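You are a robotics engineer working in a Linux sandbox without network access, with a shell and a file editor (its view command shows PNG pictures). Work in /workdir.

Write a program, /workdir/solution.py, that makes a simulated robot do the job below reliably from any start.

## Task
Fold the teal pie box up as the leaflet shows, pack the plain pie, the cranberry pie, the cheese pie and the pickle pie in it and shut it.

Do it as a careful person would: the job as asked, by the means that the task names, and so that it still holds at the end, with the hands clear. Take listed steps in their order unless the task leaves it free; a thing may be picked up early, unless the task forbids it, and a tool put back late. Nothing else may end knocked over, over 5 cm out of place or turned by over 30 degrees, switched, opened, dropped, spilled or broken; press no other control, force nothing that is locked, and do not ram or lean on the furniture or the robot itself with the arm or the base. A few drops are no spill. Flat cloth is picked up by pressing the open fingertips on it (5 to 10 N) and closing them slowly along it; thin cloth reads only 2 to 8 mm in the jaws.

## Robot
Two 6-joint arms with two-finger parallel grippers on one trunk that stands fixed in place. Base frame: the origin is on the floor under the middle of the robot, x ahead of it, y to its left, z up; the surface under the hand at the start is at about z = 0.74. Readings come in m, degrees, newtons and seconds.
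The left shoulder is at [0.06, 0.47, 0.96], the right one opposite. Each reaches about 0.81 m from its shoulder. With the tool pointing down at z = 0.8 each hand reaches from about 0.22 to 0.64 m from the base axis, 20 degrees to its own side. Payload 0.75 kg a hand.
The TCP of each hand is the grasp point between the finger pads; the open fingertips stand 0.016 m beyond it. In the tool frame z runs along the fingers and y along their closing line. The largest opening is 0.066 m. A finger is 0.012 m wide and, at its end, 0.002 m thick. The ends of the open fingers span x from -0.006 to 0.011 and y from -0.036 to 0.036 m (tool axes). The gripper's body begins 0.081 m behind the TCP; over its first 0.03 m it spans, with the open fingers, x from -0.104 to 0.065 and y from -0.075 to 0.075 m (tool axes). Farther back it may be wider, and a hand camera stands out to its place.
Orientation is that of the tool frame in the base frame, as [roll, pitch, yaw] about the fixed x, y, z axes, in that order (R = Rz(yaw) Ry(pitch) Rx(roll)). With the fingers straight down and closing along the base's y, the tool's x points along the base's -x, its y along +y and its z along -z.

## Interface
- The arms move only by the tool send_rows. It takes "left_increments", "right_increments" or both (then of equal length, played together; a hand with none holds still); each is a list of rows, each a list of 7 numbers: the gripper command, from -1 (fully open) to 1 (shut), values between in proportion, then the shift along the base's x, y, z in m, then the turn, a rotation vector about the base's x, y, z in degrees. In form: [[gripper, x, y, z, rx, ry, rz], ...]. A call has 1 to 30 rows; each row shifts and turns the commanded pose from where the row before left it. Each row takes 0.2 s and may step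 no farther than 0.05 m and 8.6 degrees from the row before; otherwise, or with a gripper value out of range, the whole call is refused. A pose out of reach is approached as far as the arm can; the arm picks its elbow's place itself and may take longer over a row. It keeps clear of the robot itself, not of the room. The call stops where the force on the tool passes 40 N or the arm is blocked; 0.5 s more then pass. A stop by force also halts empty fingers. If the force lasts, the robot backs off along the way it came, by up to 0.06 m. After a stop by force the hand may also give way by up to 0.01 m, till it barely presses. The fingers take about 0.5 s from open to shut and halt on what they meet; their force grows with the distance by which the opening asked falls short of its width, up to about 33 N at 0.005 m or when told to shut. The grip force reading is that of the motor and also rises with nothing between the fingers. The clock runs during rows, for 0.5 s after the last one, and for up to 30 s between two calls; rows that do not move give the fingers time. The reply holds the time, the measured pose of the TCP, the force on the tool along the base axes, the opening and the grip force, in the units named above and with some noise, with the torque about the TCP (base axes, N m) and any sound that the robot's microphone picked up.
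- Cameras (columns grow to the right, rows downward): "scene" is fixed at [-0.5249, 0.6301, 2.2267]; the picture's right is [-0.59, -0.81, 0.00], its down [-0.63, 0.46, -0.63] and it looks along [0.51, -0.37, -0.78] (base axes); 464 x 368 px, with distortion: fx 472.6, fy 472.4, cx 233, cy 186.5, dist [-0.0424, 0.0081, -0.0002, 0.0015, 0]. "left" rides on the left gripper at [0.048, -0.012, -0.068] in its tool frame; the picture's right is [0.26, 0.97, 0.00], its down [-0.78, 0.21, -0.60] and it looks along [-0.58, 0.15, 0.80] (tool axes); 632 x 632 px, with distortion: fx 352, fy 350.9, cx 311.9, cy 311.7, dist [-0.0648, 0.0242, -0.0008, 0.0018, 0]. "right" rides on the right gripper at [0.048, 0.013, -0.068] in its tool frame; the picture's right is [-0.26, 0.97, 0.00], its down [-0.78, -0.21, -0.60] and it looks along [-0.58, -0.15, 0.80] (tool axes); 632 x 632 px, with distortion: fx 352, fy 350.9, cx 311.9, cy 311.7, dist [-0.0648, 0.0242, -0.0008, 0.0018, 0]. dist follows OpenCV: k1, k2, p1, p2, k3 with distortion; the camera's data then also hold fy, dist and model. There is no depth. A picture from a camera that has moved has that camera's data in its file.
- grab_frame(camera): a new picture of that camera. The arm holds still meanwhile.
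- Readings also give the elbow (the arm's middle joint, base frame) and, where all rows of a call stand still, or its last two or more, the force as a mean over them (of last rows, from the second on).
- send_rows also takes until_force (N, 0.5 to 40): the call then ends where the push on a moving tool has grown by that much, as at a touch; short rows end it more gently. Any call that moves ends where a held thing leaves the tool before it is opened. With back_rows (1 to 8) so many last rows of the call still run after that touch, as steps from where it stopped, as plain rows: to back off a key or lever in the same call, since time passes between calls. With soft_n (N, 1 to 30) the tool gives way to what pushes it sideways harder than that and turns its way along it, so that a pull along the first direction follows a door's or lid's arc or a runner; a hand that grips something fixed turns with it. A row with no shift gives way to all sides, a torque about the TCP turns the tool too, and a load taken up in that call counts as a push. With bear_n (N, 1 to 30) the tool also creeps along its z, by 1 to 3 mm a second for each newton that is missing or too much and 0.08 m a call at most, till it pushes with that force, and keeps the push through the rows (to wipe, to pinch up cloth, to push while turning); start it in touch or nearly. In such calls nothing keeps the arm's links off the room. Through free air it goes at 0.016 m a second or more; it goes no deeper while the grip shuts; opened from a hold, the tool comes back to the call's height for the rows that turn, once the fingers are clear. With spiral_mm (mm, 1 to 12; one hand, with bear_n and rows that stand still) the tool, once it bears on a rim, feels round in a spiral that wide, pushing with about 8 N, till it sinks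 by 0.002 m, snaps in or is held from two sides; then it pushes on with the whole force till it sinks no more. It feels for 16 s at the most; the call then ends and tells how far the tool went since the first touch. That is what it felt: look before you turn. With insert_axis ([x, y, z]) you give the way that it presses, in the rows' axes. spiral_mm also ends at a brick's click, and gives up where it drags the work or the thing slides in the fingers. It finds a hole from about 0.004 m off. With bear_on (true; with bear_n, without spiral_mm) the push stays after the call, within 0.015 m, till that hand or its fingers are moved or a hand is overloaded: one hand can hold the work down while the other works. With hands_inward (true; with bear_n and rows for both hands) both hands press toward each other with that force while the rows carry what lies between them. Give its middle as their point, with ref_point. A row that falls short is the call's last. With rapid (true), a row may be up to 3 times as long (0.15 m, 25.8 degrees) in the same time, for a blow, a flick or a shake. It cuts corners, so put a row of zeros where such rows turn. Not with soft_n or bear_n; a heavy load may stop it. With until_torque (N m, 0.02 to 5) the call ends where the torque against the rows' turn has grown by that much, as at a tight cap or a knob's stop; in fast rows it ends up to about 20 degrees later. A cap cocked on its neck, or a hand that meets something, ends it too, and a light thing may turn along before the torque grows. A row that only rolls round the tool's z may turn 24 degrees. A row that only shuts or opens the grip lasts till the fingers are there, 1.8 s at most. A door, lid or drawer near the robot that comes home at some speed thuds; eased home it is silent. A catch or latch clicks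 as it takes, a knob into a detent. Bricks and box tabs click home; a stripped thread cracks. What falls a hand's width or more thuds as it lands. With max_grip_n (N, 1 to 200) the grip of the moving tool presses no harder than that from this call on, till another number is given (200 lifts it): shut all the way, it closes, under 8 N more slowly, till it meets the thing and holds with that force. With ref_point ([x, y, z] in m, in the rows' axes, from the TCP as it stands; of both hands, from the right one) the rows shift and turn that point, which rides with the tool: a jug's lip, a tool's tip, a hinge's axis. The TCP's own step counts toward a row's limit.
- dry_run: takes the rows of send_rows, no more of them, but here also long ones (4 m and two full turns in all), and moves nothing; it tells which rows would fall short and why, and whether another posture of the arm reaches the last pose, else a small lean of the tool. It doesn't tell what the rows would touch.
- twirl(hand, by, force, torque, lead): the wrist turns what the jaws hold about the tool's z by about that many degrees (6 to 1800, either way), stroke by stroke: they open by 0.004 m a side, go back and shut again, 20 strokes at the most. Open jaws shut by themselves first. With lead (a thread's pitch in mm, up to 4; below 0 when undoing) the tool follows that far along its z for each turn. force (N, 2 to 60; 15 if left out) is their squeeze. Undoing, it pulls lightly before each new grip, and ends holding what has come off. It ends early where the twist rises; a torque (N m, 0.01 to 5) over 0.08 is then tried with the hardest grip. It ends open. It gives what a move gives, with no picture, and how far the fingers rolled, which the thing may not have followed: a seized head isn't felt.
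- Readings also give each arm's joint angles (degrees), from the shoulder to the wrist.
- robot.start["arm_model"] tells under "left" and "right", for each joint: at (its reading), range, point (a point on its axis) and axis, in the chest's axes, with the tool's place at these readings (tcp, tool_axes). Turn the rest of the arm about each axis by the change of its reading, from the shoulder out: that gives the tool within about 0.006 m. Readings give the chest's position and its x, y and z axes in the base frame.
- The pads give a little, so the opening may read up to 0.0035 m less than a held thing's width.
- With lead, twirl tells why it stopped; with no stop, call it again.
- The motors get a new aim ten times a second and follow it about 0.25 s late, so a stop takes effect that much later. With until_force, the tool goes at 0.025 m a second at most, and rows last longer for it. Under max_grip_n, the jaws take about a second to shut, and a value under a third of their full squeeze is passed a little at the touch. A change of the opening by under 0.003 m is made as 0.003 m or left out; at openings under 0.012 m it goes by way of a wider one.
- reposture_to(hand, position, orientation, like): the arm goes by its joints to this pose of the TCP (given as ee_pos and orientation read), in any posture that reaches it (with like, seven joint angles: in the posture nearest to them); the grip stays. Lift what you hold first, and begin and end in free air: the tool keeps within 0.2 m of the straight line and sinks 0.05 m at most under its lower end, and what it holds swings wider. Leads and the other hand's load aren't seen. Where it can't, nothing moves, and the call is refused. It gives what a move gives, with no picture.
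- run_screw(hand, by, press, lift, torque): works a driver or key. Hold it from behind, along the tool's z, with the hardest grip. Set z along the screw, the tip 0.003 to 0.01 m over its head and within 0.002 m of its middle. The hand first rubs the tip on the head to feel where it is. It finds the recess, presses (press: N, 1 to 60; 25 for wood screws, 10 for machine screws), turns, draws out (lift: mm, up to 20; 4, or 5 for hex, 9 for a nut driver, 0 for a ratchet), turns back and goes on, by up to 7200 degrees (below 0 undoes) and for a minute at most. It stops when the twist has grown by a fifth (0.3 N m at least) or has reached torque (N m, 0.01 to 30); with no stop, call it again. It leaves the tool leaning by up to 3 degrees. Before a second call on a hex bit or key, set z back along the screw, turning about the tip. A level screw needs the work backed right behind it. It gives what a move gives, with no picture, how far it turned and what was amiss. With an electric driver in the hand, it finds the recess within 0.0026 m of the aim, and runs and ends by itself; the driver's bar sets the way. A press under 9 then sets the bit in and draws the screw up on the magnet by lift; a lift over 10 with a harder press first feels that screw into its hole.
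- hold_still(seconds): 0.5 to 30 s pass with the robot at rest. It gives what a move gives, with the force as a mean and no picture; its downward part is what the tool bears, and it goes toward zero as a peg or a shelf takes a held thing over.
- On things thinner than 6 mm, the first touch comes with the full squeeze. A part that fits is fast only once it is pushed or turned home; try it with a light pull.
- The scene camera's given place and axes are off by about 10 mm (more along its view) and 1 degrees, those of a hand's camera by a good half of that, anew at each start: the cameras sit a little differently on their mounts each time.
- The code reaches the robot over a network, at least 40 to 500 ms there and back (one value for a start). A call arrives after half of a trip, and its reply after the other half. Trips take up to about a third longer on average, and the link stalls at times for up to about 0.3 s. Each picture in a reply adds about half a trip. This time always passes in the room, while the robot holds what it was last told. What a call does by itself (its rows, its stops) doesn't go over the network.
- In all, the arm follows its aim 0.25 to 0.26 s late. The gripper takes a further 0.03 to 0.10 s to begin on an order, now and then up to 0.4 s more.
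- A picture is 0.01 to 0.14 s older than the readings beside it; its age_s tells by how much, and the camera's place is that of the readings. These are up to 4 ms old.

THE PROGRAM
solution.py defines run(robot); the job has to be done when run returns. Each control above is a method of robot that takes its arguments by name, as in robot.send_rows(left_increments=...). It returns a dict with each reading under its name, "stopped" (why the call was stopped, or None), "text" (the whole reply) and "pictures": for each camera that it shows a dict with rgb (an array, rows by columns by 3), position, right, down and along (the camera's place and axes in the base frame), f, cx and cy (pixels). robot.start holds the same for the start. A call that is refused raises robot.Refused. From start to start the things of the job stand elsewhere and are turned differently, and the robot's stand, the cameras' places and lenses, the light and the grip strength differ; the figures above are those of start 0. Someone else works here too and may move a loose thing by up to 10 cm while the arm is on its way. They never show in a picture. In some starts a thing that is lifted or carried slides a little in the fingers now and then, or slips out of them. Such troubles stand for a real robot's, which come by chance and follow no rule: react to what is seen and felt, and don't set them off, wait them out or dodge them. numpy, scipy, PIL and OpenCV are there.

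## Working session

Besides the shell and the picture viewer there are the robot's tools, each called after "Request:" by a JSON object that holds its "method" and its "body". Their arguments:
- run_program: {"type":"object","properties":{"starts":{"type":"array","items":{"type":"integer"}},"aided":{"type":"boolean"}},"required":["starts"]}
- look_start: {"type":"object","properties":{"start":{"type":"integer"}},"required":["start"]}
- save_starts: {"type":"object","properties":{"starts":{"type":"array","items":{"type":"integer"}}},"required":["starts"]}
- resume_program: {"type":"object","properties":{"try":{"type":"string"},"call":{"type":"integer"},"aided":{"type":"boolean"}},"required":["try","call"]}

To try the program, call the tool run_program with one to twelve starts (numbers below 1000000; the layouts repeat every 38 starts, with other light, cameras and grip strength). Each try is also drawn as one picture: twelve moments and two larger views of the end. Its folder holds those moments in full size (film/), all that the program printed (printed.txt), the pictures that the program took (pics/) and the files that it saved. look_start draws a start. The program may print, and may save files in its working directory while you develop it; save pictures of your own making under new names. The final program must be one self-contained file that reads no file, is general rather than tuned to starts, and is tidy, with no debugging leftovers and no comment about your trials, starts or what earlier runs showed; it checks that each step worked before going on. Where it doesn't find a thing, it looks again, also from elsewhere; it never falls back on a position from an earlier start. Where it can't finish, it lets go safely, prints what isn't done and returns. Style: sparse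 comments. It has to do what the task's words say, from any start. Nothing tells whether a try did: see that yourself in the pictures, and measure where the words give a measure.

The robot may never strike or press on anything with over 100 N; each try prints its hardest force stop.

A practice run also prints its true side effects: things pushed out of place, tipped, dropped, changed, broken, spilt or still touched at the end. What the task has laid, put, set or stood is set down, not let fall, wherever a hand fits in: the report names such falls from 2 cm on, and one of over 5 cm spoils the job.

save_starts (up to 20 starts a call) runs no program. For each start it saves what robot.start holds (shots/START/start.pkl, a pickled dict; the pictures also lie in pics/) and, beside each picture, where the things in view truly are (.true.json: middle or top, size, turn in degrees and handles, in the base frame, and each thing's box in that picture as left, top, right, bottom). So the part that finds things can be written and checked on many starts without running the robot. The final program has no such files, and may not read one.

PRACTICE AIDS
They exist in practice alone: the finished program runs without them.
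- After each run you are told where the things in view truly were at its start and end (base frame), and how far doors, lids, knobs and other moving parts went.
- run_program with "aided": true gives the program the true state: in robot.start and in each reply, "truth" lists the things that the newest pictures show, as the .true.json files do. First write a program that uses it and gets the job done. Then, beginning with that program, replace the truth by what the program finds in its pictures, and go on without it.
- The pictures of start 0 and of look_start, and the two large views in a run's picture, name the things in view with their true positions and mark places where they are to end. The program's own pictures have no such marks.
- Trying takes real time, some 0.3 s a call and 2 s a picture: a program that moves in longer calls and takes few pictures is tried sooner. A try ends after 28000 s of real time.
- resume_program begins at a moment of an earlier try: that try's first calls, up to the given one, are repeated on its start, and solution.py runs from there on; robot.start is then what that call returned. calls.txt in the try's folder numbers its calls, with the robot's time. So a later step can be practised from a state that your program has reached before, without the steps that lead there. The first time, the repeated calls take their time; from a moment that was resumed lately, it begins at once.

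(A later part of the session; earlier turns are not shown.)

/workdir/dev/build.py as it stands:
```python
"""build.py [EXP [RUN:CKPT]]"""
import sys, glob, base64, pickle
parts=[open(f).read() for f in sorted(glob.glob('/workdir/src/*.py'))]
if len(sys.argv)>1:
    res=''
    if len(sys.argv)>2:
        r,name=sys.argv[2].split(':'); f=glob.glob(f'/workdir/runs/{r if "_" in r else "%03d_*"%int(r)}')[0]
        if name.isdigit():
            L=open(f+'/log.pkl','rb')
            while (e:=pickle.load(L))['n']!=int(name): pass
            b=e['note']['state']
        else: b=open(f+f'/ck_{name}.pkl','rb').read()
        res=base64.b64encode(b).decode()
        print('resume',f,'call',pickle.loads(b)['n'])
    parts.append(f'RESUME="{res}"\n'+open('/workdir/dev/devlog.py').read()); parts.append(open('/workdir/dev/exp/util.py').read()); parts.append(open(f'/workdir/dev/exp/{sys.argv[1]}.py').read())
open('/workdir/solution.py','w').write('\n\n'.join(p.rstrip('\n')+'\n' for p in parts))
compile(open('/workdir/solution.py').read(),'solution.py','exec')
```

Request:
{"method": "run_program", "body": {"starts": [176,214,174,212,159,177,160,156,153,155], "aided": true}}

```text
start 176: the program ran to its end; ended at 2332 s after 670 calls; force stops 0; side effects: none; picture: runs/082_start176/film.png
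truly, at the start (base frame, m): teal pie box middle [0.322, 0.184, 0.741], turned -7.0 degrees; plain pie middle [0.42, -0.18, 0.76], turned 100.0 degrees; teal pie box inside top [0.323, 0.185, 0.743], turned -7.0 degrees; cranberry pie middle [0.405, -0.093, 0.76], turned 140.0 degrees; cheese pie middle [0.333, -0.195, 0.76], turned 180.0 degrees; pickle pie middle [0.318, -0.108, 0.76], turned -140.0 degrees; pie tray middle [0.369, -0.144, 0.744], turned 100.0 degrees; teal pie box inner wall middle [0.303, 0.019, 0.741], turned to 0.0 degrees (shut 90.0, open 0.0); teal pie box front wall middle [0.309, 0.07, 0.741], turned to -0.0 degrees (shut 90.0, open 0.0); teal pie box wall top middle [0.306, 0.044, 0.741], turned to -0.0 degrees (shut 90.0, open 0.0); teal pie box left front ear middle [0.2, 0.081, 0.741], turned to -0.0 degrees (shut 90.0, open 0.0); teal pie box right front ear middle [0.417, 0.055, 0.741], turned to -0.0 degrees (shut 90.0, open 0.0); teal pie box left side middle [0.214, 0.197, 0.741], turned to 0.0 degrees (shut 90.0, open 0.0); teal pie box right side middle [0.431, 0.17, 0.741], turned to 0.0 degrees (shut 90.0, open 0.0); teal pie box back wall middle [0.336, 0.297, 0.741], turned to -0.0 degrees (shut 90.0, open 0.0); teal pie box left back ear middle [0.228, 0.31, 0.741], turned to 0.0 degrees (shut 90.0, open 0.0)
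truly, at the end (base frame, m): 
truly, parts that move: teal pie box inner wall turns from 90 (shut) to 0 (open) degrees: 0 at the start, 0 to 109.2 on the way, 99.2 at the end; teal pie box front wall turns from 90 (shut) to 0 (open) degrees: -0 at the start, -0.9 to 91 on the way, 89.5 at the end; teal pie box wall top turns from 90 (shut) to 0 (open) degrees: -0 at the start, -0 to 98.7 on the way, 79.8 at the end; teal pie box left front ear turns from 90 (shut) to 0 (open) degrees: -0 at the start, -46.1 to 138 on the way, 89.6 at the end; teal pie box right front ear turns from 90 (shut) to 0 (open) degrees: -0 at the start, -55.2 to 130.6 on the way, 89.6 at the end; teal pie box left side turns from 90 (shut) to 0 (open) degrees: 0 at the start, 0 to 152.4 on the way, 89.6 at the end; teal pie box right side turns from 90 (shut) to 0 (open) degrees: 0 at the start, 0 to 153.5 on the way, 89.7 at the end; teal pie box back wall turns from 90 (shut) to 0 (open) degrees: -0 at the start, -0.3 to 90.6 on the way, 87.5 at the end

start 214: the program ran to its end; ended at 2261 s after 669 calls; force stops 1, the hardest at 40 N; side effects: none; picture: runs/082_start214/film.png
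truly, at the start (base frame, m): teal pie box middle [0.322, 0.184, 0.741], turned -7.0 degrees; plain pie middle [0.42, -0.18, 0.76], turned 100.0 degrees; teal pie box inside top [0.323, 0.185, 0.743], turned -7.0 degrees; cranberry pie middle [0.405, -0.093, 0.76], turned 140.0 degrees; cheese pie middle [0.333, -0.195, 0.76], turned 180.0 degrees; pickle pie middle [0.318, -0.108, 0.76], turned -140.0 degrees; pie tray middle [0.369, -0.144, 0.744], turned 100.0 degrees; teal pie box front wall middle [0.309, 0.07, 0.741], turned to -0.0 degrees (shut 90.0, open 0.0); teal pie box wall top middle [0.306, 0.044, 0.741], turned to -0.0 degrees (shut 90.0, open 0.0); teal pie box right front ear middle [0.417, 0.055, 0.741], turned to -0.0 degrees (shut 90.0, open 0.0); teal pie box inner wall middle [0.303, 0.019, 0.741], turned to 0.0 degrees (shut 90.0, open 0.0); teal pie box right side middle [0.431, 0.17, 0.741], turned to 0.0 degrees (shut 90.0, open 0.0); teal pie box left front ear middle [0.2, 0.081, 0.741], turned to -0.0 degrees (shut 90.0, open 0.0); teal pie box left side middle [0.214, 0.197, 0.741], turned to 0.0 degrees (shut 90.0, open 0.0); teal pie box back wall middle [0.336, 0.297, 0.741], turned to -0.0 degrees (shut 90.0, open 0.0); teal pie box right back ear middle [0.444, 0.283, 0.741], turned to 0.0 degrees (shut 90.0, open 0.0)
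truly, at the end (base frame, m): teal pie box middle [0.339, 0.048, 0.741], turned 9.0 degrees
truly, parts that move: teal pie box front wall turns from 90 (shut) to 0 (open) degrees: -0 at the start, -3.6 to 90.8 on the way, 89.5 at the end; teal pie box wall top turns from 90 (shut) to 0 (open) degrees: -0 at the start, -0 to 98.5 on the way, 79.9 at the end; teal pie box right front ear turns from 90 (shut) to 0 (open) degrees: -0 at the start, -41 to 136.2 on the way, 89.6 at the end; teal pie box inner wall turns from 90 (shut) to 0 (open) degrees: 0 at the start, 0 to 109.2 on the way, 99 at the end; teal pie box right side turns from 90 (shut) to 0 (open) degrees: 0 at the start, 0 to 158.6 on the way, 90.8 at the end; teal pie box left front ear turns from 90 (shut) to 0 (open) degrees: -0 at the start, -48.6 to 139.4 on the way, 89.6 at the end; teal pie box left side turns from 90 (shut) to 0 (open) degrees: 0 at the start, 0 to 152.7 on the way, 89.6 at the end; teal pie box back wall turns from 90 (shut) to 0 (open) degrees: -0 at the start, -0.2 to 90.6 on the way, 87.4 at the end

start 174: the program ran to its end; ended at 2278 s after 728 calls; force stops 2, the hardest at 44 N; side effects: none; picture: runs/082_start174/film.png
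truly, at the start (base frame, m): teal pie box middle [0.369, 0.179, 0.741], turned 159.0 degrees; plain pie middle [0.257, -0.305, 0.76], turned -51.0 degrees; teal pie box inside top [0.368, 0.178, 0.743], turned 159.0 degrees; cranberry pie middle [0.312, -0.373, 0.76], turned -11.0 degrees; cheese pie middle [0.326, -0.25, 0.76], turned 29.0 degrees; pickle pie middle [0.381, -0.318, 0.76], turned 69.0 degrees; teal pie box lid middle [0.287, -0.029, 0.741], turned to 0.0 degrees (shut 90.0, open 0.0); teal pie box back wall middle [0.327, 0.073, 0.741], turned to -0.0 degrees (shut 90.0, open 0.0); teal pie box right lid wing middle [0.193, 0.005, 0.741], turned to 0.0 degrees (shut 90.0, open 0.0); teal pie box left lid wing middle [0.378, -0.068, 0.741], turned to 0.0 degrees (shut 90.0, open 0.0); teal pie box lid flap middle [0.249, -0.126, 0.741], turned to 0.0 degrees (shut 90.0, open 0.0); teal pie box right back ear middle [0.226, 0.113, 0.741], turned to 0.0 degrees (shut 90.0, open 0.0); teal pie box left back ear middle [0.428, 0.034, 0.741], turned to 0.0 degrees (shut 90.0, open 0.0); pie tray middle [0.319, -0.312, 0.744], turned -51.0 degrees; teal pie box right side middle [0.267, 0.219, 0.741], turned to 0.0 degrees (shut 90.0, open 0.0); teal pie box left side middle [0.47, 0.139, 0.741], turned to 0.0 degrees (shut 90.0, open 0.0)
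truly, at the end (base frame, m): pie tray middle [0.319, -0.312, 0.744], turned -51.0 degrees
truly, parts that move: teal pie box lid turns from 90 (shut) to 0 (open) degrees: 0 at the start, -0.1 to 94.7 on the way, 94.4 at the end; teal pie box back wall turns from 90 (shut) to 0 (open) degrees: -0 at the start, -0.2 to 90.6 on the way, 87.8 at the end; teal pie box right lid wing turns from 90 (shut) to 0 (open) degrees: 0 at the start, 0 to 169.5 on the way, 99.2 at the end; teal pie box left lid wing turns from 90 (shut) to 0 (open) degrees: 0 at the start, 0 to 167.2 on the way, 99.6 at the end; teal pie box lid flap turns from 90 (shut) to 0 (open) degrees: 0 at the start, -13.5 to 118.3 on the way, 85.3 at the end; teal pie box right back ear turns from 90 (shut) to 0 (open) degrees: 0 at the start, -55.7 to 143.6 on the way, 90 at the end; teal pie box left back ear turns from 90 (shut) to 0 (open) degrees: 0 at the start, -28 to 134.1 on the way, 89.4 at the end; teal pie box right side turns from 90 (shut) to 0 (open) degrees: 0 at the start, 0 to 153.6 on the way, 90.7 at the end

start 212: the program ran to its end; ended at 1847 s after 625 calls; force stops 0; side effects: none; picture: runs/082_start212/film.png
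truly, at the start (base frame, m): teal pie box middle [0.369, 0.179, 0.741], turned 159.0 degrees; plain pie middle [0.257, -0.305, 0.76], turned -51.0 degrees; teal pie box inside top [0.368, 0.178, 0.743], turned 159.0 degrees; cranberry pie middle [0.312, -0.373, 0.76], turned -11.0 degrees; cheese pie middle [0.326, -0.25, 0.76], turned 29.0 degrees; pickle pie middle [0.381, -0.319, 0.76], turned 69.0 degrees; teal pie box back wall middle [0.327, 0.073, 0.741], turned to -0.0 degrees (shut 90.0, open 0.0); teal pie box left back ear middle [0.428, 0.034, 0.741], turned to 0.0 degrees (shut 90.0, open 0.0); teal pie box lid middle [0.287, -0.029, 0.741], turned to 0.0 degrees (shut 90.0, open 0.0); teal pie box left lid wing middle [0.378, -0.068, 0.741], turned to 0.0 degrees (shut 90.0, open 0.0); teal pie box right back ear middle [0.226, 0.113, 0.741], turned to 0.0 degrees (shut 90.0, open 0.0); teal pie box left side middle [0.47, 0.139, 0.741], turned to 0.0 degrees (shut 90.0, open 0.0); teal pie box right lid wing middle [0.193, 0.005, 0.741], turned to 0.0 degrees (shut 90.0, open 0.0); pie tray middle [0.319, -0.312, 0.744], turned -51.0 degrees; teal pie box lid flap middle [0.249, -0.126, 0.741], turned to 0.0 degrees (shut 90.0, open 0.0); teal pie box right side middle [0.267, 0.219, 0.741], turned to 0.0 degrees (shut 90.0, open 0.0)
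truly, at the end (base frame, m): pie tray middle [0.319, -0.312, 0.744], turned -51.0 degrees
truly, parts that move: teal pie box back wall turns from 90 (shut) to 0 (open) degrees: -0 at the start, -0.6 to 90.6 on the way, 89.8 at the end; teal pie box left back ear turns from 90 (shut) to 0 (open) degrees: 0 at the start, -27.9 to 136.6 on the way, 89.5 at the end; teal pie box lid turns from 90 (shut) to 0 (open) degrees: 0 at the start, -0.1 to 92.4 on the way, 92.4 at the end; teal pie box left lid wing turns from 90 (shut) to 0 (open) degrees: 0 at the start, 0 to 169 on the way, 100.6 at the end; teal pie box right back ear turns from 90 (shut) to 0 (open) degrees: 0 at the start, -59.2 to 136.2 on the way, 90.4 at the end; teal pie box left side turns from 90 (shut) to 0 (open) degrees: 0 at the start, 0 to 146.6 on the way, 89.4 at the end; teal pie box right lid wing turns from 90 (shut) to 0 (open) degrees: 0 at the start, 0 to 161.3 on the way, 92.4 at the end; teal pie box lid flap turns from 90 (shut) to 0 (open) degrees: 0 at the start, -13.8 to 119.1 on the way, 87.8 at the end

start 159: the program ran to its end; ended at 1940 s after 647 calls; force stops 2, the hardest at 40 N; side effects: none; picture: runs/082_start159/film.png
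truly, at the start (base frame, m): teal pie box middle [0.349, 0.091, 0.741], turned -19.0 degrees; plain pie middle [0.41, -0.274, 0.76], turned 152.0 degrees; teal pie box inside top [0.35, 0.093, 0.743], turned -19.0 degrees; cranberry pie middle [0.332, -0.233, 0.76], turned -168.0 degrees; cheese pie middle [0.369, -0.352, 0.76], turned -128.0 degrees; pickle pie middle [0.291, -0.311, 0.76], turned -88.0 degrees; pie tray middle [0.35, -0.292, 0.744], turned 152.0 degrees; teal pie box front wall middle [0.311, -0.017, 0.741], turned to -0.0 degrees (shut 90.0, open 0.0); teal pie box wall top middle [0.302, -0.041, 0.741], turned to 0.0 degrees (shut 90.0, open 0.0); teal pie box inner wall middle [0.294, -0.065, 0.741], turned to 0.0 degrees (shut 90.0, open 0.0); teal pie box left front ear middle [0.207, 0.017, 0.741], turned to -0.0 degrees (shut 90.0, open 0.0); teal pie box left side middle [0.246, 0.128, 0.741], turned to 0.0 degrees (shut 90.0, open 0.0); teal pie box right front ear middle [0.413, -0.055, 0.741], turned to -0.0 degrees (shut 90.0, open 0.0); teal pie box right side middle [0.452, 0.055, 0.741], turned to 0.0 degrees (shut 90.0, open 0.0); teal pie box back wall middle [0.387, 0.199, 0.741], turned to -0.0 degrees (shut 90.0, open 0.0); teal pie box left back ear middle [0.284, 0.235, 0.741], turned to 0.0 degrees (shut 90.0, open 0.0)
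truly, at the end (base frame, m): pie tray middle [0.35, -0.292, 0.744], turned 152.0 degrees
truly, parts that move: teal pie box front wall turns from 90 (shut) to 0 (open) degrees: -0 at the start, -0.5 to 93.7 on the way, 89.5 at the end; teal pie box wall top turns from 90 (shut) to 0 (open) degrees: 0 at the start, 0 to 98.2 on the way, 79.4 at the end; teal pie box inner wall turns from 90 (shut) to 0 (open) degrees: 0 at the start, 0 to 109.8 on the way, 99.5 at the end; teal pie box left front ear turns from 90 (shut) to 0 (open) degrees: -0 at the start, -32.8 to 143.1 on the way, 89.6 at the end; teal pie box left side turns from 90 (shut) to 0 (open) degrees: 0 at the start, 0 to 147.6 on the way, 89.4 at the end; teal pie box right front ear turns from 90 (shut) to 0 (open) degrees: -0 at the start, -32.7 to 136.1 on the way, 89.9 at the end; teal pie box right side turns from 90 (shut) to 0 (open) degrees: 0 at the start, 0 to 147.6 on the way, 89.4 at the end; teal pie box back wall turns from 90 (shut) to 0 (open) degrees: -0 at the start, -0.1 to 90.6 on the way, 89.7 at the end

start 177: the program ran to its end; ended at 1935 s after 695 calls; force stops 0; side effects: none; picture: runs/082_start177/film.png
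truly, at the start (base frame, m): teal pie box middle [0.403, 0.22, 0.741], turned -159.0 degrees; plain pie middle [0.389, -0.194, 0.76], turned -171.0 degrees; teal pie box inside top [0.404, 0.219, 0.743], turned -159.0 degrees; cranberry pie middle [0.302, -0.208, 0.76], turned -131.0 degrees; cheese pie middle [0.403, -0.281, 0.76], turned -91.0 degrees; pickle pie middle [0.316, -0.295, 0.76], turned -51.0 degrees; teal pie box right back ear middle [0.341, 0.076, 0.741], turned to 0.0 degrees (shut 90.0, open 0.0); teal pie box right lid wing middle [0.39, -0.027, 0.741], turned to 0.0 degrees (shut 90.0, open 0.0); pie tray middle [0.353, -0.245, 0.744], turned -171.0 degrees; teal pie box right side middle [0.301, 0.182, 0.741], turned to 0.0 degrees (shut 90.0, open 0.0); teal pie box back wall middle [0.443, 0.113, 0.741], turned to -0.0 degrees (shut 90.0, open 0.0); teal pie box lid middle [0.482, 0.011, 0.741], turned to 0.0 degrees (shut 90.0, open 0.0); teal pie box lid flap middle [0.518, -0.087, 0.741], turned to 0.0 degrees (shut 90.0, open 0.0); teal pie box right front ear middle [0.26, 0.291, 0.741], turned to -0.0 degrees (shut 90.0, open 0.0); teal pie box left back ear middle [0.545, 0.152, 0.741], turned to 0.0 degrees (shut 90.0, open 0.0); teal pie box left lid wing middle [0.576, 0.043, 0.741], turned to 0.0 degrees (shut 90.0, open 0.0)
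truly, at the end (base frame, m): pie tray middle [0.353, -0.245, 0.744], turned -171.0 degrees
truly, parts that move: teal pie box right back ear turns from 90 (shut) to 0 (open) degrees: 0 at the start, -33.5 to 134.4 on the way, 92.5 at the end; teal pie box right lid wing turns from 90 (shut) to 0 (open) degrees: 0 at the start, -0.1 to 162.6 on the way, 95.5 at the end; teal pie box right side turns from 90 (shut) to 0 (open) degrees: 0 at the start, 0 to 147.8 on the way, 89.5 at the end; teal pie box back wall turns from 90 (shut) to 0 (open) degrees: -0 at the start, -0.3 to 90.7 on the way, 88.5 at the end; teal pie box lid turns from 90 (shut) to 0 (open) degrees: 0 at the start, -0.3 to 93.7 on the way, 93.7 at the end; teal pie box lid flap turns from 90 (shut) to 0 (open) degrees: 0 at the start, -13.5 to 119.5 on the way, 86.3 at the end; teal pie box right front ear turns from 90 (shut) to 0 (open) degrees: -0 at the start, -16.6 to 137 on the way, 89.9 at the end; teal pie box left back ear turns from 90 (shut) to 0 (open) degrees: 0 at the start, -30.4 to 140.5 on the way, 89.5 at the end

start 160: the program ran to its end; ended at 1884 s after 635 calls; force stops 0; side effects: none; picture: runs/082_start160/film.png
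truly, at the start (base frame, m): teal pie box middle [0.273, 0.069, 0.741], turned 31.0 degrees; plain pie middle [0.372, -0.303, 0.76], turned 171.0 degrees; teal pie box inside top [0.273, 0.07, 0.743], turned 31.0 degrees; cranberry pie middle [0.285, -0.288, 0.76], turned -149.0 degrees; cheese pie middle [0.357, -0.39, 0.76], turned -109.0 degrees; pickle pie middle [0.27, -0.375, 0.76], turned -69.0 degrees; teal pie box front wall middle [0.332, -0.029, 0.741], turned to -0.0 degrees (shut 90.0, open 0.0); teal pie box left front ear middle [0.24, -0.088, 0.741], turned to 0.0 degrees (shut 90.0, open 0.0); teal pie box wall top middle [0.346, -0.051, 0.741], turned to -0.0 degrees (shut 90.0, open 0.0); teal pie box inner wall middle [0.359, -0.073, 0.741], turned to -0.0 degrees (shut 90.0, open 0.0); teal pie box left side middle [0.18, 0.012, 0.741], turned to 0.0 degrees (shut 90.0, open 0.0); pie tray middle [0.321, -0.339, 0.744], turned 171.0 degrees; teal pie box right front ear middle [0.427, 0.025, 0.741], turned to -0.0 degrees (shut 90.0, open 0.0); teal pie box right side middle [0.367, 0.125, 0.741], turned to -0.0 degrees (shut 90.0, open 0.0); teal pie box back wall middle [0.214, 0.166, 0.741], turned to -0.0 degrees (shut 90.0, open 0.0); teal pie box right back ear middle [0.308, 0.222, 0.741], turned to 0.0 degrees (shut 90.0, open 0.0)
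truly, at the end (base frame, m): pie tray middle [0.321, -0.339, 0.744], turned 171.0 degrees
truly, parts that move: teal pie box front wall turns from 90 (shut) to 0 (open) degrees: -0 at the start, -0.2 to 90.7 on the way, 89.5 at the end; teal pie box left front ear turns from 90 (shut) to 0 (open) degrees: 0 at the start, -73.3 to 138 on the way, 89.6 at the end; teal pie box wall top turns from 90 (shut) to 0 (open) degrees: -0 at the start, -0 to 98.5 on the way, 79.4 at the end; teal pie box inner wall turns from 90 (shut) to 0 (open) degrees: -0 at the start, -0 to 110.4 on the way, 99.5 at the end; teal pie box left side turns from 90 (shut) to 0 (open) degrees: 0 at the start, 0 to 159 on the way, 89.5 at the end; teal pie box right front ear turns from 90 (shut) to 0 (open) degrees: -0 at the start, -59.3 to 131 on the way, 89.6 at the end; teal pie box right side turns from 90 (shut) to 0 (open) degrees: -0 at the start, -0 to 154.7 on the way, 89.5 at the end; teal pie box back wall turns from 90 (shut) to 0 (open) degrees: -0 at the start, -0.2 to 90.6 on the way, 88.6 at the end

start 156: the program ran to its end; ended at 2128 s after 666 calls; force stops 1, the hardest at 40 N; side effects: none; picture: runs/082_start156/film.png
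truly, at the start (base frame, m): teal pie box middle [0.39, 0.18, 0.741], turned -23.0 degrees; plain pie middle [0.435, -0.146, 0.76], turned -125.0 degrees; teal pie box inside top [0.391, 0.181, 0.743], turned -23.0 degrees; cranberry pie middle [0.385, -0.218, 0.76], turned -85.0 degrees; cheese pie middle [0.507, -0.197, 0.76], turned -45.0 degrees; pickle pie middle [0.457, -0.269, 0.76], turned -5.0 degrees; teal pie box front wall middle [0.345, 0.075, 0.741], turned to -0.0 degrees (shut 90.0, open 0.0); teal pie box wall top middle [0.335, 0.051, 0.741], turned to 0.0 degrees (shut 90.0, open 0.0); teal pie box left front ear middle [0.244, 0.115, 0.741], turned to -0.0 degrees (shut 90.0, open 0.0); teal pie box inner wall middle [0.325, 0.027, 0.741], turned to 0.0 degrees (shut 90.0, open 0.0); teal pie box left side middle [0.29, 0.222, 0.741], turned to 0.0 degrees (shut 90.0, open 0.0); teal pie box right front ear middle [0.445, 0.029, 0.741], turned to -0.0 degrees (shut 90.0, open 0.0); teal pie box right side middle [0.491, 0.137, 0.741], turned to 0.0 degrees (shut 90.0, open 0.0); pie tray middle [0.446, -0.207, 0.744], turned -125.0 degrees; teal pie box back wall middle [0.435, 0.285, 0.741], turned to -0.0 degrees (shut 90.0, open 0.0); teal pie box left back ear middle [0.335, 0.327, 0.741], turned to 0.0 degrees (shut 90.0, open 0.0)
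truly, at the end (base frame, m): 
truly, parts that move: teal pie box front wall turns from 90 (shut) to 0 (open) degrees: -0 at the start, -1.5 to 92.9 on the way, 89.5 at the end; teal pie box wall top turns from 90 (shut) to 0 (open) degrees: 0 at the start, -0.1 to 98.2 on the way, 79.5 at the end; teal pie box left front ear turns from 90 (shut) to 0 (open) degrees: -0 at the start, -54.7 to 139.6 on the way, 89.6 at the end; teal pie box inner wall turns from 90 (shut) to 0 (open) degrees: 0 at the start, 0 to 109.7 on the way, 99.5 at the end; teal pie box left side turns from 90 (shut) to 0 (open) degrees: 0 at the start, 0 to 153.3 on the way, 89.3 at the end; teal pie box right front ear turns from 90 (shut) to 0 (open) degrees: -0 at the start, -35.9 to 129.1 on the way, 89.6 at the end; teal pie box right side turns from 90 (shut) to 0 (open) degrees: 0 at the start, 0 to 148.4 on the way, 89.3 at the end; teal pie box back wall turns from 90 (shut) to 0 (open) degrees: -0 at the start, -0.1 to 90.6 on the way, 89.2 at the end

start 153: the program ran to its end; ended at 1734 s after 583 calls; force stops 0; side effects: none; picture: runs/082_start153/film.png
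truly, at the start (base frame, m): teal pie box middle [0.443, 0.139, 0.741], turned 9.0 degrees; plain pie middle [0.387, -0.168, 0.76], turned -111.0 degrees; teal pie box inside top [0.443, 0.14, 0.743], turned 9.0 degrees; cranberry pie middle [0.355, -0.25, 0.76], turned -71.0 degrees; cheese pie middle [0.469, -0.2, 0.76], turned -31.0 degrees; pickle pie middle [0.437, -0.282, 0.76], turned 9.0 degrees; teal pie box left side middle [0.335, 0.122, 0.741], turned to 0.0 degrees (shut 90.0, open 0.0); teal pie box left front ear middle [0.353, 0.007, 0.741], turned to -0.0 degrees (shut 90.0, open 0.0); pie tray middle [0.412, -0.225, 0.744], turned -111.0 degrees; teal pie box front wall middle [0.46, 0.026, 0.741], turned to -0.0 degrees (shut 90.0, open 0.0); teal pie box wall top middle [0.464, 0.0, 0.741], turned to -0.0 degrees (shut 90.0, open 0.0); teal pie box left back ear middle [0.318, 0.234, 0.741], turned to 0.0 degrees (shut 90.0, open 0.0); teal pie box inner wall middle [0.468, -0.025, 0.741], turned to 0.0 degrees (shut 90.0, open 0.0); teal pie box back wall middle [0.425, 0.252, 0.741], turned to -0.0 degrees (shut 90.0, open 0.0); teal pie box right side middle [0.551, 0.155, 0.741], turned to 0.0 degrees (shut 90.0, open 0.0); teal pie box right front ear middle [0.568, 0.04, 0.741], turned to -0.0 degrees (shut 90.0, open 0.0)
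truly, at the end (base frame, m): pie tray middle [0.412, -0.229, 0.744], turned -110.0 degrees
truly, parts that move: teal pie box left side turns from 90 (shut) to 0 (open) degrees: 0 at the start, 0 to 146.5 on the way, 89.4 at the end; teal pie box left front ear turns from 90 (shut) to 0 (open) degrees: -0 at the start, -27.9 to 140.9 on the way, 89.9 at the end; teal pie box front wall turns from 90 (shut) to 0 (open) degrees: -0 at the start, -0 to 90.9 on the way, 89.5 at the end; teal pie box wall top turns from 90 (shut) to 0 (open) degrees: -0 at the start, -0 to 97.8 on the way, 79.4 at the end; teal pie box left back ear turns from 90 (shut) to 0 (open) degrees: 0 at the start, -27.9 to 135.2 on the way, 90.1 at the end; teal pie box inner wall turns from 90 (shut) to 0 (open) degrees: 0 at the start, 0 to 109.1 on the way, 99.6 at the end; teal pie box back wall turns from 90 (shut) to 0 (open) degrees: -0 at the start, -0.1 to 90.6 on the way, 89.6 at the end; teal pie box right side turns from 90 (shut) to 0 (open) degrees: 0 at the start, 0 to 153.5 on the way, 89.4 at the end

start 155: the program ran to its end; ended at 2174 s after 690 calls; force stops 0; side effects: none; picture: runs/082_start155/film.png
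truly, at the start (base frame, m): teal pie box middle [0.469, 0.091, 0.741], turned -16.0 degrees; plain pie middle [0.408, -0.348, 0.76], turned -48.0 degrees; teal pie box inside top [0.469, 0.092, 0.743], turned -16.0 degrees; cranberry pie middle [0.466, -0.414, 0.76], turned -8.0 degrees; cheese pie middle [0.473, -0.289, 0.76], turned 32.0 degrees; pickle pie middle [0.532, -0.355, 0.76], turned 72.0 degrees; teal pie box left front ear middle [0.332, 0.008, 0.741], turned to -0.0 degrees (shut 90.0, open 0.0); teal pie box wall top middle [0.43, -0.044, 0.741], turned to 0.0 degrees (shut 90.0, open 0.0); teal pie box inner wall middle [0.424, -0.069, 0.741], turned to 0.0 degrees (shut 90.0, open 0.0); teal pie box front wall middle [0.437, -0.019, 0.741], turned to -0.0 degrees (shut 90.0, open 0.0); teal pie box left side middle [0.363, 0.12, 0.741], turned to 0.0 degrees (shut 90.0, open 0.0); teal pie box right front ear middle [0.542, -0.051, 0.741], turned to -0.0 degrees (shut 90.0, open 0.0); teal pie box left back ear middle [0.395, 0.23, 0.741], turned to 0.0 degrees (shut 90.0, open 0.0); pie tray middle [0.47, -0.352, 0.744], turned -48.0 degrees; teal pie box right side middle [0.574, 0.061, 0.741], turned to 0.0 degrees (shut 90.0, open 0.0); teal pie box back wall middle [0.5, 0.201, 0.741], turned to -0.0 degrees (shut 90.0, open 0.0)
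truly, at the end (base frame, m): pie tray middle [0.47, -0.352, 0.744], turned -48.0 degrees
truly, parts that move: teal pie box left front ear turns from 90 (shut) to 0 (open) degrees: -0 at the start, -52.2 to 138.7 on the way, 89.6 at the end; teal pie box wall top turns from 90 (shut) to 0 (open) degrees: 0 at the start, 0 to 98.5 on the way, 79.5 at the end; teal pie box inner wall turns from 90 (shut) to 0 (open) degrees: 0 at the start, 0 to 110 on the way, 99.4 at the end; teal pie box front wall turns from 90 (shut) to 0 (open) degrees: -0 at the start, -0.8 to 90.9 on the way, 89.5 at the end; teal pie box left side turns from 90 (shut) to 0 (open) degrees: 0 at the start, 0 to 152.5 on the way, 89.6 at the end; teal pie box right front ear turns from 90 (shut) to 0 (open) degrees: -0 at the start, -67.9 to 135 on the way, 89.6 at the end; teal pie box left back ear turns from 90 (shut) to 0 (open) degrees: 0 at the start, -52.1 to 135 on the way, 89.4 at the end; teal pie box right side turns from 90 (shut) to 0 (open) degrees: 0 at the start, 0 to 157.4 on the way, 89.6 at the end
```

```bash
cd /workdir; for s in 176 214 174 212 159 177 160 156 153 155; do echo "== $s"; python3 dev/p.py 82 $s | grep -E "RECOVER|FAILED|DONE|not doing|not done|drive False" | cut -c1-130; done
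```

```text
== 176
134 drive False lag -51,44,-8 box=322,182,32
170 drive False lag -68,68,8 side-=2 box=346,217,26
667 DONE
== 214
55 RECOVER Astray: stopped in row 2 (right hand): the force on the tool passed its limit at 40 N 
140 drive False lag -16,6,-8 side-=17 box=321,179,31
455 RECOVER Astray: the carton is not where it was
625 RECOVER Astray: the carton is not where it was
666 DONE
== 174
160 RECOVER Astray: stopped in row 2 (left hand): the force on the tool passed its limit at 44 N 
301 RECOVER Astray: stopped in row 4 (right hand): the force on the tool passed its limit at 40 N 
353 RECOVER Astray: stopped in row 16 (left hand): the arm was blocked
379 RECOVER Astray: stopped in row 18 (left hand): the arm was blocked
722 DONE
== 212
619 DONE
== 159
62 RECOVER Astray: stopped in row 4 (right hand): the force on the tool passed its limit at 40 N 
96 RECOVER Astray: the carton is not where it was
309 RECOVER Astray: stopped in row 1 (left hand): the force on the tool passed its limit at 40 N 
642 DONE
== 177
127 drive False lag 56,-64,-17 box=371,218,-147
147 drive False lag 44,-57,2 side+=5 box=372,219,-147
162 drive False lag 18,-15,0 side+=80 box=373,220,-147
629 RECOVER Astray: the pickle pie is not where it was
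692 DONE
== 160
124 drive False lag 52,-2,6 side+=7 box=273,68,31
564 RECOVER Astray: the pickle pie is not where it was
630 DONE
== 156
142 drive False lag -40,34,-13 box=408,137,24
156 drive False lag -54,54,-12
173 drive False lag -43,47,-1 side-=28
352 RECOVER Astray: stopped in row 4 (left hand): the force on the tool passed its limit at 40 N 
565 RECOVER Astray: the cranberry pie is not where it was
662 DONE
== 153
125 drive False lag -45,41,-13 side-=3 box=422,120,23
578 DONE
== 155
80 drive False lag 65,-23,3
95 drive False lag 65,-18,9 box=365,-37,-20
133 drive False lag 62,-20,-1 box=343,-18,-22
147 drive False lag 67,-12,10 box=343,-16,-22
250 drive False lag -50,55,1 side-=7 box=433,81,24
605 RECOVER Astray: the cheese pie is not where it was
687 DONE
```

```bash
cd /workdir && ls && wc -l src/*.py && python3 dev/build.py && wc -l solution.py && sed -n 1,400p solution.py
```

```text
cases
dev
pics
runs
shots
solution.py
src
start0
view
   157 src/10_geometry.py
   124 src/20_carton.py
   214 src/30_vision.py
   111 src/35_find.py
   134 src/36_things.py
   117 src/38_room.py
   277 src/40_rig.py
   237 src/50_survey.py
    60 src/55_watch.py
   444 src/60_stroke.py
   314 src/70_fold.py
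    75 src/75_lid.py
   101 src/77_pies.py
    95 src/80_close.py
   188 src/90_job.py
  2648 total
2676 solution.py
"""Folds the teal pie box, packs the four pies and shuts the lid.

Lengths are in mm and angles in degrees unless a name says otherwise. Poses are 4x4 matrices.
The box frame has its origin on the table under the middle of the floor panel and y towards the lid.
"""
import copy
import re
from collections import namedtuple
from contextlib import suppress
from itertools import islice, product

import cv2
import numpy as np
from scipy.ndimage import map_coordinates
from scipy.optimize import linear_sum_assignment
from scipy.spatial.transform import Rotation

TABLE = 740.0
HANDS = ("left", "right")
X, Y, Z = np.eye(3)


class Trouble(Exception):
    """A step did not work and could not be mended."""


class Astray(Trouble):
    """A move was cut short, or things are not as expected: the step has to be begun anew."""


def vec(*a):
    return np.array(a, float)


def unit(v):
    v = np.asarray(v, float)
    return v / (np.linalg.norm(v, axis=-1, keepdims=True) + 1e-12)


def sin(a):
    return np.sin(np.radians(a))


def cos(a):
    return np.cos(np.radians(a))


def atan(y, x):
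    return np.degrees(np.arctan2(y, x))


def lattice(*axes):
    return np.stack(np.meshgrid(*axes, indexing="ij"), -1).reshape(-1, len(axes))


def wrap(a):
    return (a + 180.0) % 360.0 - 180.0


def rot(v):
    return cv2.Rodrigues(np.radians(np.asarray(v, float)))[0]


def rotvec(R):
    return Rotation.from_matrix(R[:3, :3]).as_rotvec(degrees=True)


def pose(p=(0, 0, 0), R=np.eye(3)):
    T = np.eye(4)
    T[:3, :3], T[:3, 3] = R, p
    return T


def inv(T):
    return pose(-T[:3, :3].T @ T[:3, 3], T[:3, :3].T)


def apply(T, p):
    return np.asarray(p, float) @ T[:3, :3].T + T[:3, 3]


def about(point, v):
    R = rot(v)
    return pose(point - R @ point, R)


def nudge(d):
    return pose(d[:3], rot(d[3:]))


def blend(A, B, t):
    return pose(A[:3, 3] * (1 - t) + B[:3, 3] * t, rot(rotvec(B[:3, :3] @ A[:3, :3].T) * t) @ A[:3, :3])


def aim(along, x_hint):
    """The tool orientation whose fingers point along a direction, with its x as near as can be to x_hint."""
    z = unit(along)
    y = unit(np.cross(z, x_hint))
    return np.stack([np.cross(y, z), y, z], 1)


def slant(heading, tilt):
    return vec(sin(tilt) * cos(heading), sin(tilt) * sin(heading), -cos(tilt))


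# ---------------------------------------------------------------- arm kinematics

SHOULDER = {"left": vec(60, 470, 960), "right": vec(60, -470, 960)}
JOINT_SIGN = {"left": vec(-1, 1, 1, -1, 1, -1), "right": np.ones(6)}
JOINT_LOW, JOINT_HIGH = vec(-175, -104, 2, -175, -105, -175), vec(175, 70, 178, 175, 126, 175)
JOINT_AXES = (Z, Y, Y, Z, Y, Z)
LINKS = (vec(0, 0, 0), vec(0, 0, 0), vec(59.55, 0, 300), vec(0, 0, 200), vec(0, 0, 100), vec(0, 0, 104.7))
FLANGE_TO_TCP = 95.0
UPPER_ARM, FOREARM, WRIST_TO_TCP = float(np.hypot(59.55, 300)), 300.0, 199.7


def chain(hand, q):
    """The frames of the six joints and of the TCP."""
    T, frames = pose(SHOULDER[hand]), []
    for link, axis, angle in zip(LINKS, JOINT_AXES, q):
        T = T @ pose(link, rot(axis * angle))
        frames.append(T)
    return frames + [T @ pose(Z * FLANGE_TO_TCP)]


def forward(hand, q):
    return chain(hand, q)[-1]


def jacobian(hand, q):
    """TCP shift (mm) and turn (rad) for each joint's turn (rad)."""
    frames = chain(hand, q)
    axes = np.array([T[:3, :3] @ a for T, a in zip(frames, JOINT_AXES)])
    arms = frames[-1][:3, 3] - np.array([T[:3, 3] for T in frames[:6]])
    return np.vstack([np.cross(axes, arms).T, axes.T])


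def inverse(hand, T, near=None):
    """Joint angles for a TCP pose, limits not applied; with near, the wrist posture closest to it."""
    w = T[:3, 3] - WRIST_TO_TCP * T[:3, 2] - SHOULDER[hand]
    d = min(np.linalg.norm(w), UPPER_ARM + FOREARM - 1e-6)
    bend = np.degrees(np.arccos(np.clip((d * d - UPPER_ARM ** 2 - FOREARM ** 2) / (2 * UPPER_ARM * FOREARM), -1, 1)))
    offset = atan(59.55, 300)
    q1 = atan(w[1], w[0])
    q2 = atan(np.hypot(w[0], w[1]), w[2]) - atan(FOREARM * sin(bend), UPPER_ARM + FOREARM * cos(bend)) - offset
    q3 = bend + offset
    W = (rot(Z * q1) @ rot(Y * (q2 + q3))).T @ T[:3, :3]
    q = vec(q1, q2, q3, atan(W[1, 2], W[0, 2]), atan(np.hypot(W[0, 2], W[1, 2]), W[2, 2]), atan(W[2, 1], -W[2, 0]))
    if near is None:
        return q
    options = [near + wrap(o - near) for o in (q, q * [1, 1, 1, 1, -1, 1] + [0, 0, 0, 180, 0, 180])]
    return min(options, key=lambda o: np.abs(o - near).sum())


def joint_margin(q):
    """Degrees left before a joint limit or the stretched elbow."""
    return min((q - JOINT_LOW).min(), (JOINT_HIGH - q).min(), q[2] - 24.0)


# ---------------------------------------------------------------- the carton

CARD = 2.7


def _mirrored(half):
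    return half + [(-x, y) for x, y in reversed(half)]


# name: parent, a point on the crease, the axis that folds it up, outline in the flat blank
PANELS = {
    "floor": (None, (0, 0), Z, _mirrored([(86.5, -91.5), (86.5, 91.5)])),
    "front": ("floor", (0, -91.6), -X, _mirrored([(88.3, -136.7), (88.3, -100), (86.5, -91.5)])),
    "ridge": ("front", (0, -136.7), -X, _mirrored([(84.1, -143.5), (84.4, -136.7)])),
    "inner": ("ridge", (0, -143.5), -X, _mirrored([(81.6, -185.3), (84.1, -143.5)])),
    "back": ("floor", (0, 91.5), X, _mirrored([(86.5, 91.5), (86.5, 136.4)])),
    "lid": ("back", (0, 136.4), X, _mirrored([(82.1, 136.4), (82.1, 309.6)])),
    "flap": ("lid", (0, 309.6), X, _mirrored([(77, 309.6), (65, 346.2)])),
}
SIGN = {1: "+", -1: "-"}
for _s, _n in SIGN.items():
    for _name, _parent, _pivot, _axis, _outline in (
        ("side", "floor", (86.5, 0), -_s * Y, [(86.5, -88.3), (131.85, -88.3), (131.85, 88.3), (86.5, 88.3)]),
        ("fear", "side" + _n, (110, -88.3), -X, [(90.5, -145.6), (120, -145.6), (130.1, -126), (130.1, -88.3), (90.5, -88.3)]),
        ("bear", "side" + _n, (110, 88.3), X, [(90.2, 88.3), (129.8, 88.3), (129.8, 121.5), (120, 141.8), (90.2, 141.8)]),
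        ("wing", "lid", (82.1, 223), -_s * Y,
         [(82.1, 143.5), (89, 145.3), (96, 149.6), (105, 159), (118.7, 183), (118.7, 290), (82.1, 303)]),
        ("tab", "inner", (48, -185.3), Z, [(31.5, -188.3), (64, -188.3), (65.5, -185.3), (30, -185.3)]),
    ):
        PANELS[_name + _n] = (_parent, (_s * _pivot[0], _pivot[1]), _axis, [(_s * x, y) for x, y in _outline][::_s])
NAMES = list(PANELS)
CREASES = [n for n in NAMES if n != "floor" and not n.startswith("tab")]
OUTLINES = [np.array(PANELS[n][3], float) for n in NAMES]


def _moves(crease, name):
    return name is not None and (name == crease or _moves(crease, PANELS[name][0]))


MOVED_BY = np.array([[_moves(c, n) for c in CREASES] for n in NAMES])


def _edge_samples(step=3.5):
    points, normals, owner = [], [], []
    for i, outline in enumerate(OUTLINES):
        for a, b in zip(outline, np.roll(outline, -1, 0)):
            length = np.linalg.norm(b - a)
            for t in np.linspace(2, length - 2, max(int(length / step), 1)) if length > 6 else ():
                points.append([*(a + (b - a) * t / length), 0])
                normals.append(vec(b[1] - a[1], a[0] - b[0], 0) / length)
                owner.append(i)
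    return np.array(points), np.array(normals), np.array(owner)


EDGE_POINTS, EDGE_NORMALS, EDGE_OWNER = _edge_samples()
EDGE_LINES = [np.c_[n := unit((np.roll(o, -1, 0) - o)[:, ::-1] * [1, -1]), -(n * o).sum(1)] for o in OUTLINES]
EDGE_CUT = ~np.any([((EDGE_POINTS + EDGE_NORMALS)[:, :2] @ k[:, :2].T + k[:, 2] < 0).all(1) for k in EDGE_LINES], 0)


class Carton:
    """Where the box lies, how far each crease is folded and where in it the pies stand."""

    def __init__(self, x, y, yaw, angles=None):
        self.T = pose((x, y, TABLE), rot(Z * yaw))
        self.angles = dict.fromkeys(CREASES, 0.0) | (angles or {})
        self.shape, self.cargo = None, ()

    def bent(self, angles=None):
        twin = Carton(0, 0, 0, self.angles | (angles or {}))
        twin.T, twin.cargo = self.T.copy(), self.cargo
        return twin

    def moved(self, T):
        twin = self.bent()
        twin.T = T
        return twin

    def holding(self, top):
        twin = self.bent()
        twin.cargo += (top,)
        return twin

    @property
    def yaw(self):
        return atan(self.T[1, 0], self.T[0, 0])

    def at(self, *p):
        return apply(self.T, vec(*p))

    def way(self, *v):
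        return self.T[:3, :3] @ vec(*v)

    def frames(self):
        """For each panel, the map from the flat blank's mid-plane to the room."""
        if self.shape is None:
            self.shape = {}
            for name, (parent, pivot, axis, _) in PANELS.items():
                self.shape[name] = pose(Z * CARD / 2) if parent is None else \
                    self.shape[parent] @ about(vec(*pivot, 0), axis * self.angles.get(name, 0.0))
        return {name: self.T @ T for name, T in self.shape.items()}

    def lying(self):
        """The panels that lie on the table."""
        return [name for (name, T), outline in zip(self.frames().items(), OUTLINES)
                if (outline @ T[2, :2] + T[2, 3]).max() < TABLE + 9]

    def outline(self):
        """Points along the edges of all panels."""
        F = np.array(list(self.frames().values()))[EDGE_OWNER[::3]]
        return np.einsum("nij,nj->ni", F[:, :3, :3], EDGE_POINTS[::3]) + F[:, :3, 3]

    def point(self, name, x, y, z=0.0):
        return apply(self.frames()[name], vec(x, y, z))


def first_hit(frames, origin, rays):
    """How far along each ray the nearest panel lies; inf for none."""
    best = np.full(len(rays), np.inf)
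    for T, lines in zip(frames, EDGE_LINES):
        o, d = (origin - T[:3, 3]) @ T[:3, :3], T[:3, :3].T @ rays.T
        t = (vec(CARD / 2, -CARD / 2)[:, None] - o[2]) / np.where(np.abs(d[2]) < 1e-9, 1e-9, d[2])
        inside = ((lines[:, :2] @ d[:2])[:, None] * t + (lines[:, :2] @ o[:2] + lines[:, 2])[:, None, None] < 0).all(0)
        best = np.minimum(best, np.where(inside & (t > 0), t, np.inf).min(0))
    return best


# ---------------------------------------------------------------- pictures

class View:
    """An undistorted picture with the camera's pose."""

    def __init__(self, picture):
        rgb = np.ascontiguousarray(picture["rgb"][..., :3])
        self.f, self.c = vec(picture["f"], picture.get("fy", picture["f"])), vec(picture["cx"], picture["cy"])
        K = np.array([[self.f[0], 0, self.c[0]], [0, self.f[1], self.c[1]], [0, 0, 1]])
        self.rgb = cv2.undistort(rgb, K, np.asarray(picture.get("dist", np.zeros(5)), float))
        axes = np.stack([picture["right"], picture["down"], picture["along"]], 1)
        self.T = pose(np.asarray(picture["position"]) * 1000, Rotation.from_matrix(axes).as_matrix())
        smooth = cv2.GaussianBlur(self.rgb.astype(np.float32), (0, 0), 0.7)
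        grey = smooth.mean(-1)
        plain = (grey > np.percentile(grey, 70)) & (np.ptp(smooth, axis=-1) < 0.25 * grey) & (grey < 250)
        if plain.sum() > 3000:
            white = np.median(smooth[plain], 0)
            smooth *= white.mean() / white
        self.colour = smooth
        self.grey = smooth.mean(-1)
        self.chroma = (smooth[..., 1] + smooth[..., 2]) / 2 - smooth[..., 0]
        self.teal = self.chroma / (self.grey + 12)
        self.hidden = np.zeros(self.grey.shape, np.uint8)
        bare = (self.teal < 0.15) & (self.grey > 0.45 * np.percentile(self.grey, 90))
        self.card = ((self.teal > 0.28) & (self.grey > 35)).astype(np.float32) - bare

    def hide(self, points, margin):
        """Marks what a convex thing covers."""
        points = points[(points - self.T[:3, 3]) @ self.T[:3, 2] > 8]
        if len(points) > 2:
            hull = cv2.convexHull(np.clip(self.project(points), -9000, 9000).astype(np.int32))
            cv2.fillPoly(self.hidden, [hull], 1)
            cv2.polylines(self.hidden, [hull], True, 1, 2 * margin)

    def project(self, P, T=None):
        p = apply(inv(self.T if T is None else T), P)
        return p[..., :2] / np.maximum(p[..., 2:], 1e-3) * self.f + self.c

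    def rays(self, u, T=None):
        u = np.asarray(u, float)
        d = np.concatenate([(u - self.c) / self.f, np.ones_like(u[..., :1])], -1)
        return unit(d @ (self.T if T is None else T)[:3, :3].T)

    def on_plane(self, u, z):
        d = self.rays(u)
        return self.T[:3, 3] + d * ((z - self.T[2, 3]) / d[..., 2:])

    def inside(self, u, margin=3):
        return ((u > margin) & (u < vec(*self.grey.shape[::-1]) - 1 - margin)).all(-1)


def sample(image, u):
    return map_coordinates(image, [u[..., 1], u[..., 0]], order=1, mode="nearest")


def visible_edges(view, T, frames, wanted=True):
    """The points at which a camera at T sees teal end: place, pixel, outward normal, panel and whether the teal stops there."""
    F = frames[EDGE_OWNER]
    P = np.einsum("nij,nj->ni", F[:, :3, :3], EDGE_POINTS) + F[:, :3, 3]
    out, up = np.einsum("nij,nj->ni", F[:, :3, :3], EDGE_NORMALS), F[:, :3, 2]
    u = view.project(P, T)
    keep = view.inside(u, 8) & ((P - T[:3, 3]) @ T[:3, 2] > 25) & wanted
    keep[keep] = sample(view.hidden, u[keep]) == 0
    P, out, up, owner, cut = (np.concatenate([a[keep], a[keep]]) for a in (P, out, up, EDGE_OWNER, EDGE_CUT))
    up[:len(up) // 2] *= -1
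    P = P + up * CARD / 2
    u, sight = view.project(P, T), unit(T[:3, 3] - P)
    n = unit(view.project(P + np.cross(up, out), T) - u)[:, ::-1] * [1, -1]
    width = ((view.project(P - up * CARD, T) - u) * n).sum(1)
    front = (sight * up).sum(1) > 0.05
    rim = cut & ((sight * out).sum(1) > 0) & (np.abs(width) > np.where(front, 1.8, 3.0))
    n *= np.sign(np.where(rim, width, ((view.project(P + out, T) - u) * n).sum(1)))[:, None]
    P, u, n, owner, rim = (a[front | rim] for a in (P, u, n, owner, rim))
    depth = np.linalg.norm(P - T[:3, 3], axis=1)
    near, far, own, within = first_hit(frames, T[:3, 3], view.rays(np.vstack([u + n * k for k in (2.5, 7, -1, -3.5)]), T)).reshape(4, -1)
    clear = (near > depth + 8) & (np.isinf(near) == np.isinf(far)) & (far > depth + 8)
    keep = (own > depth - 5) & np.isfinite(own + within) & (clear | rim & (near > depth - 3))
    return P[keep], u[keep], n[keep], owner[keep], (np.isinf(near) | rim)[keep]


def find_edges(view, u, n, free, reach):
    """How many pixels along its normal each edge really lies, and how far that is to be trusted."""
    k = np.arange(-reach - 3, reach + 3.01, 0.5)
    S = u[:, None] + n[:, None] * k[None, :, None]
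    chroma, teal, grey = sample(view.chroma, S), sample(view.teal, S), sample(view.grey, S)
    seen = view.inside(S, 4) & (sample(view.hidden, S) == 0)
    card_within = teal[:, 1:-11] > 0.25
    drop = (chroma[:, 4:-8] - chroma[:, 8:-4]) / (chroma[:, 1:-11].clip(0) + 12)
    outer = drop.clip(0, 0.7) * (card_within & (np.minimum(teal[:, 9:-3], teal[:, 12:]) < 0.55 * teal[:, 1:-11]))
    step = np.abs(grey[:, 7:-5] - grey[:, 5:-7]) / (grey[:, 6:-6] + 20)
    inner = 4 * step * (card_within & (teal[:, 11:-1] > 0.25))
    profile = np.where(free[:, None], chroma[:, 4:-8] - chroma[:, 8:-4], step)
    peak = (profile >= np.roll(profile, 1, 1)) & (profile >= np.roll(profile, -1, 1))
    score = np.where(free[:, None], outer, inner) * peak * seen[:, :-12] * seen[:, 12:] / (1 + (k[6:-6] / (reach + 2)) ** 2)
    i, j = np.arange(len(u)), score.argmax(1)
    found = (score[i, j] > 0.12) & (j > 0) & (j < score.shape[1] - 1)
    j = np.clip(j, 1, score.shape[1] - 2)
    a, b, c = (profile[i, j + d] for d in (-1, 0, 1))
    offset = k[6:-6][j] + 0.5 * np.clip(0.5 * (a - c) / np.minimum(a - 2 * b + c, -1e-6), -1, 1)
    return offset, found * np.where(free, 1.0, 0.2)


def fit_carton(views, carton, camera_sd=(3.0, 1.0), place_sd=(5.0, 3.0), angle_sd=None, reaches=(24, 16, 10, 6, 4, 3, 3), wanted=True):
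    """Fits the carton, and each camera's pose, to the edges in the pictures. Returns the carton, the poses and details."""
    angle_sd = angle_sd or {}
    sd = np.r_[place_sd[0], place_sd[0], place_sd[1], [angle_sd.get(c, 0.05) for c in CREASES],
               np.tile(np.repeat(camera_sd, 3), len(views))]
    m = 3 + len(CREASES)
    x = np.zeros(len(sd))

    def state():
        c = carton.bent({name: carton.angles[name] + d for name, d in zip(CREASES, x[3:m])})
        c.T = pose(c.T[:3, 3] + [x[0], x[1], 0], rot(Z * x[2]) @ c.T[:3, :3])
        return c, [pose(v.T[:3, 3] + d[:3], rot(d[3:]) @ v.T[:3, :3]) for v, d in zip(views, x[m:].reshape(-1, 6))]
```

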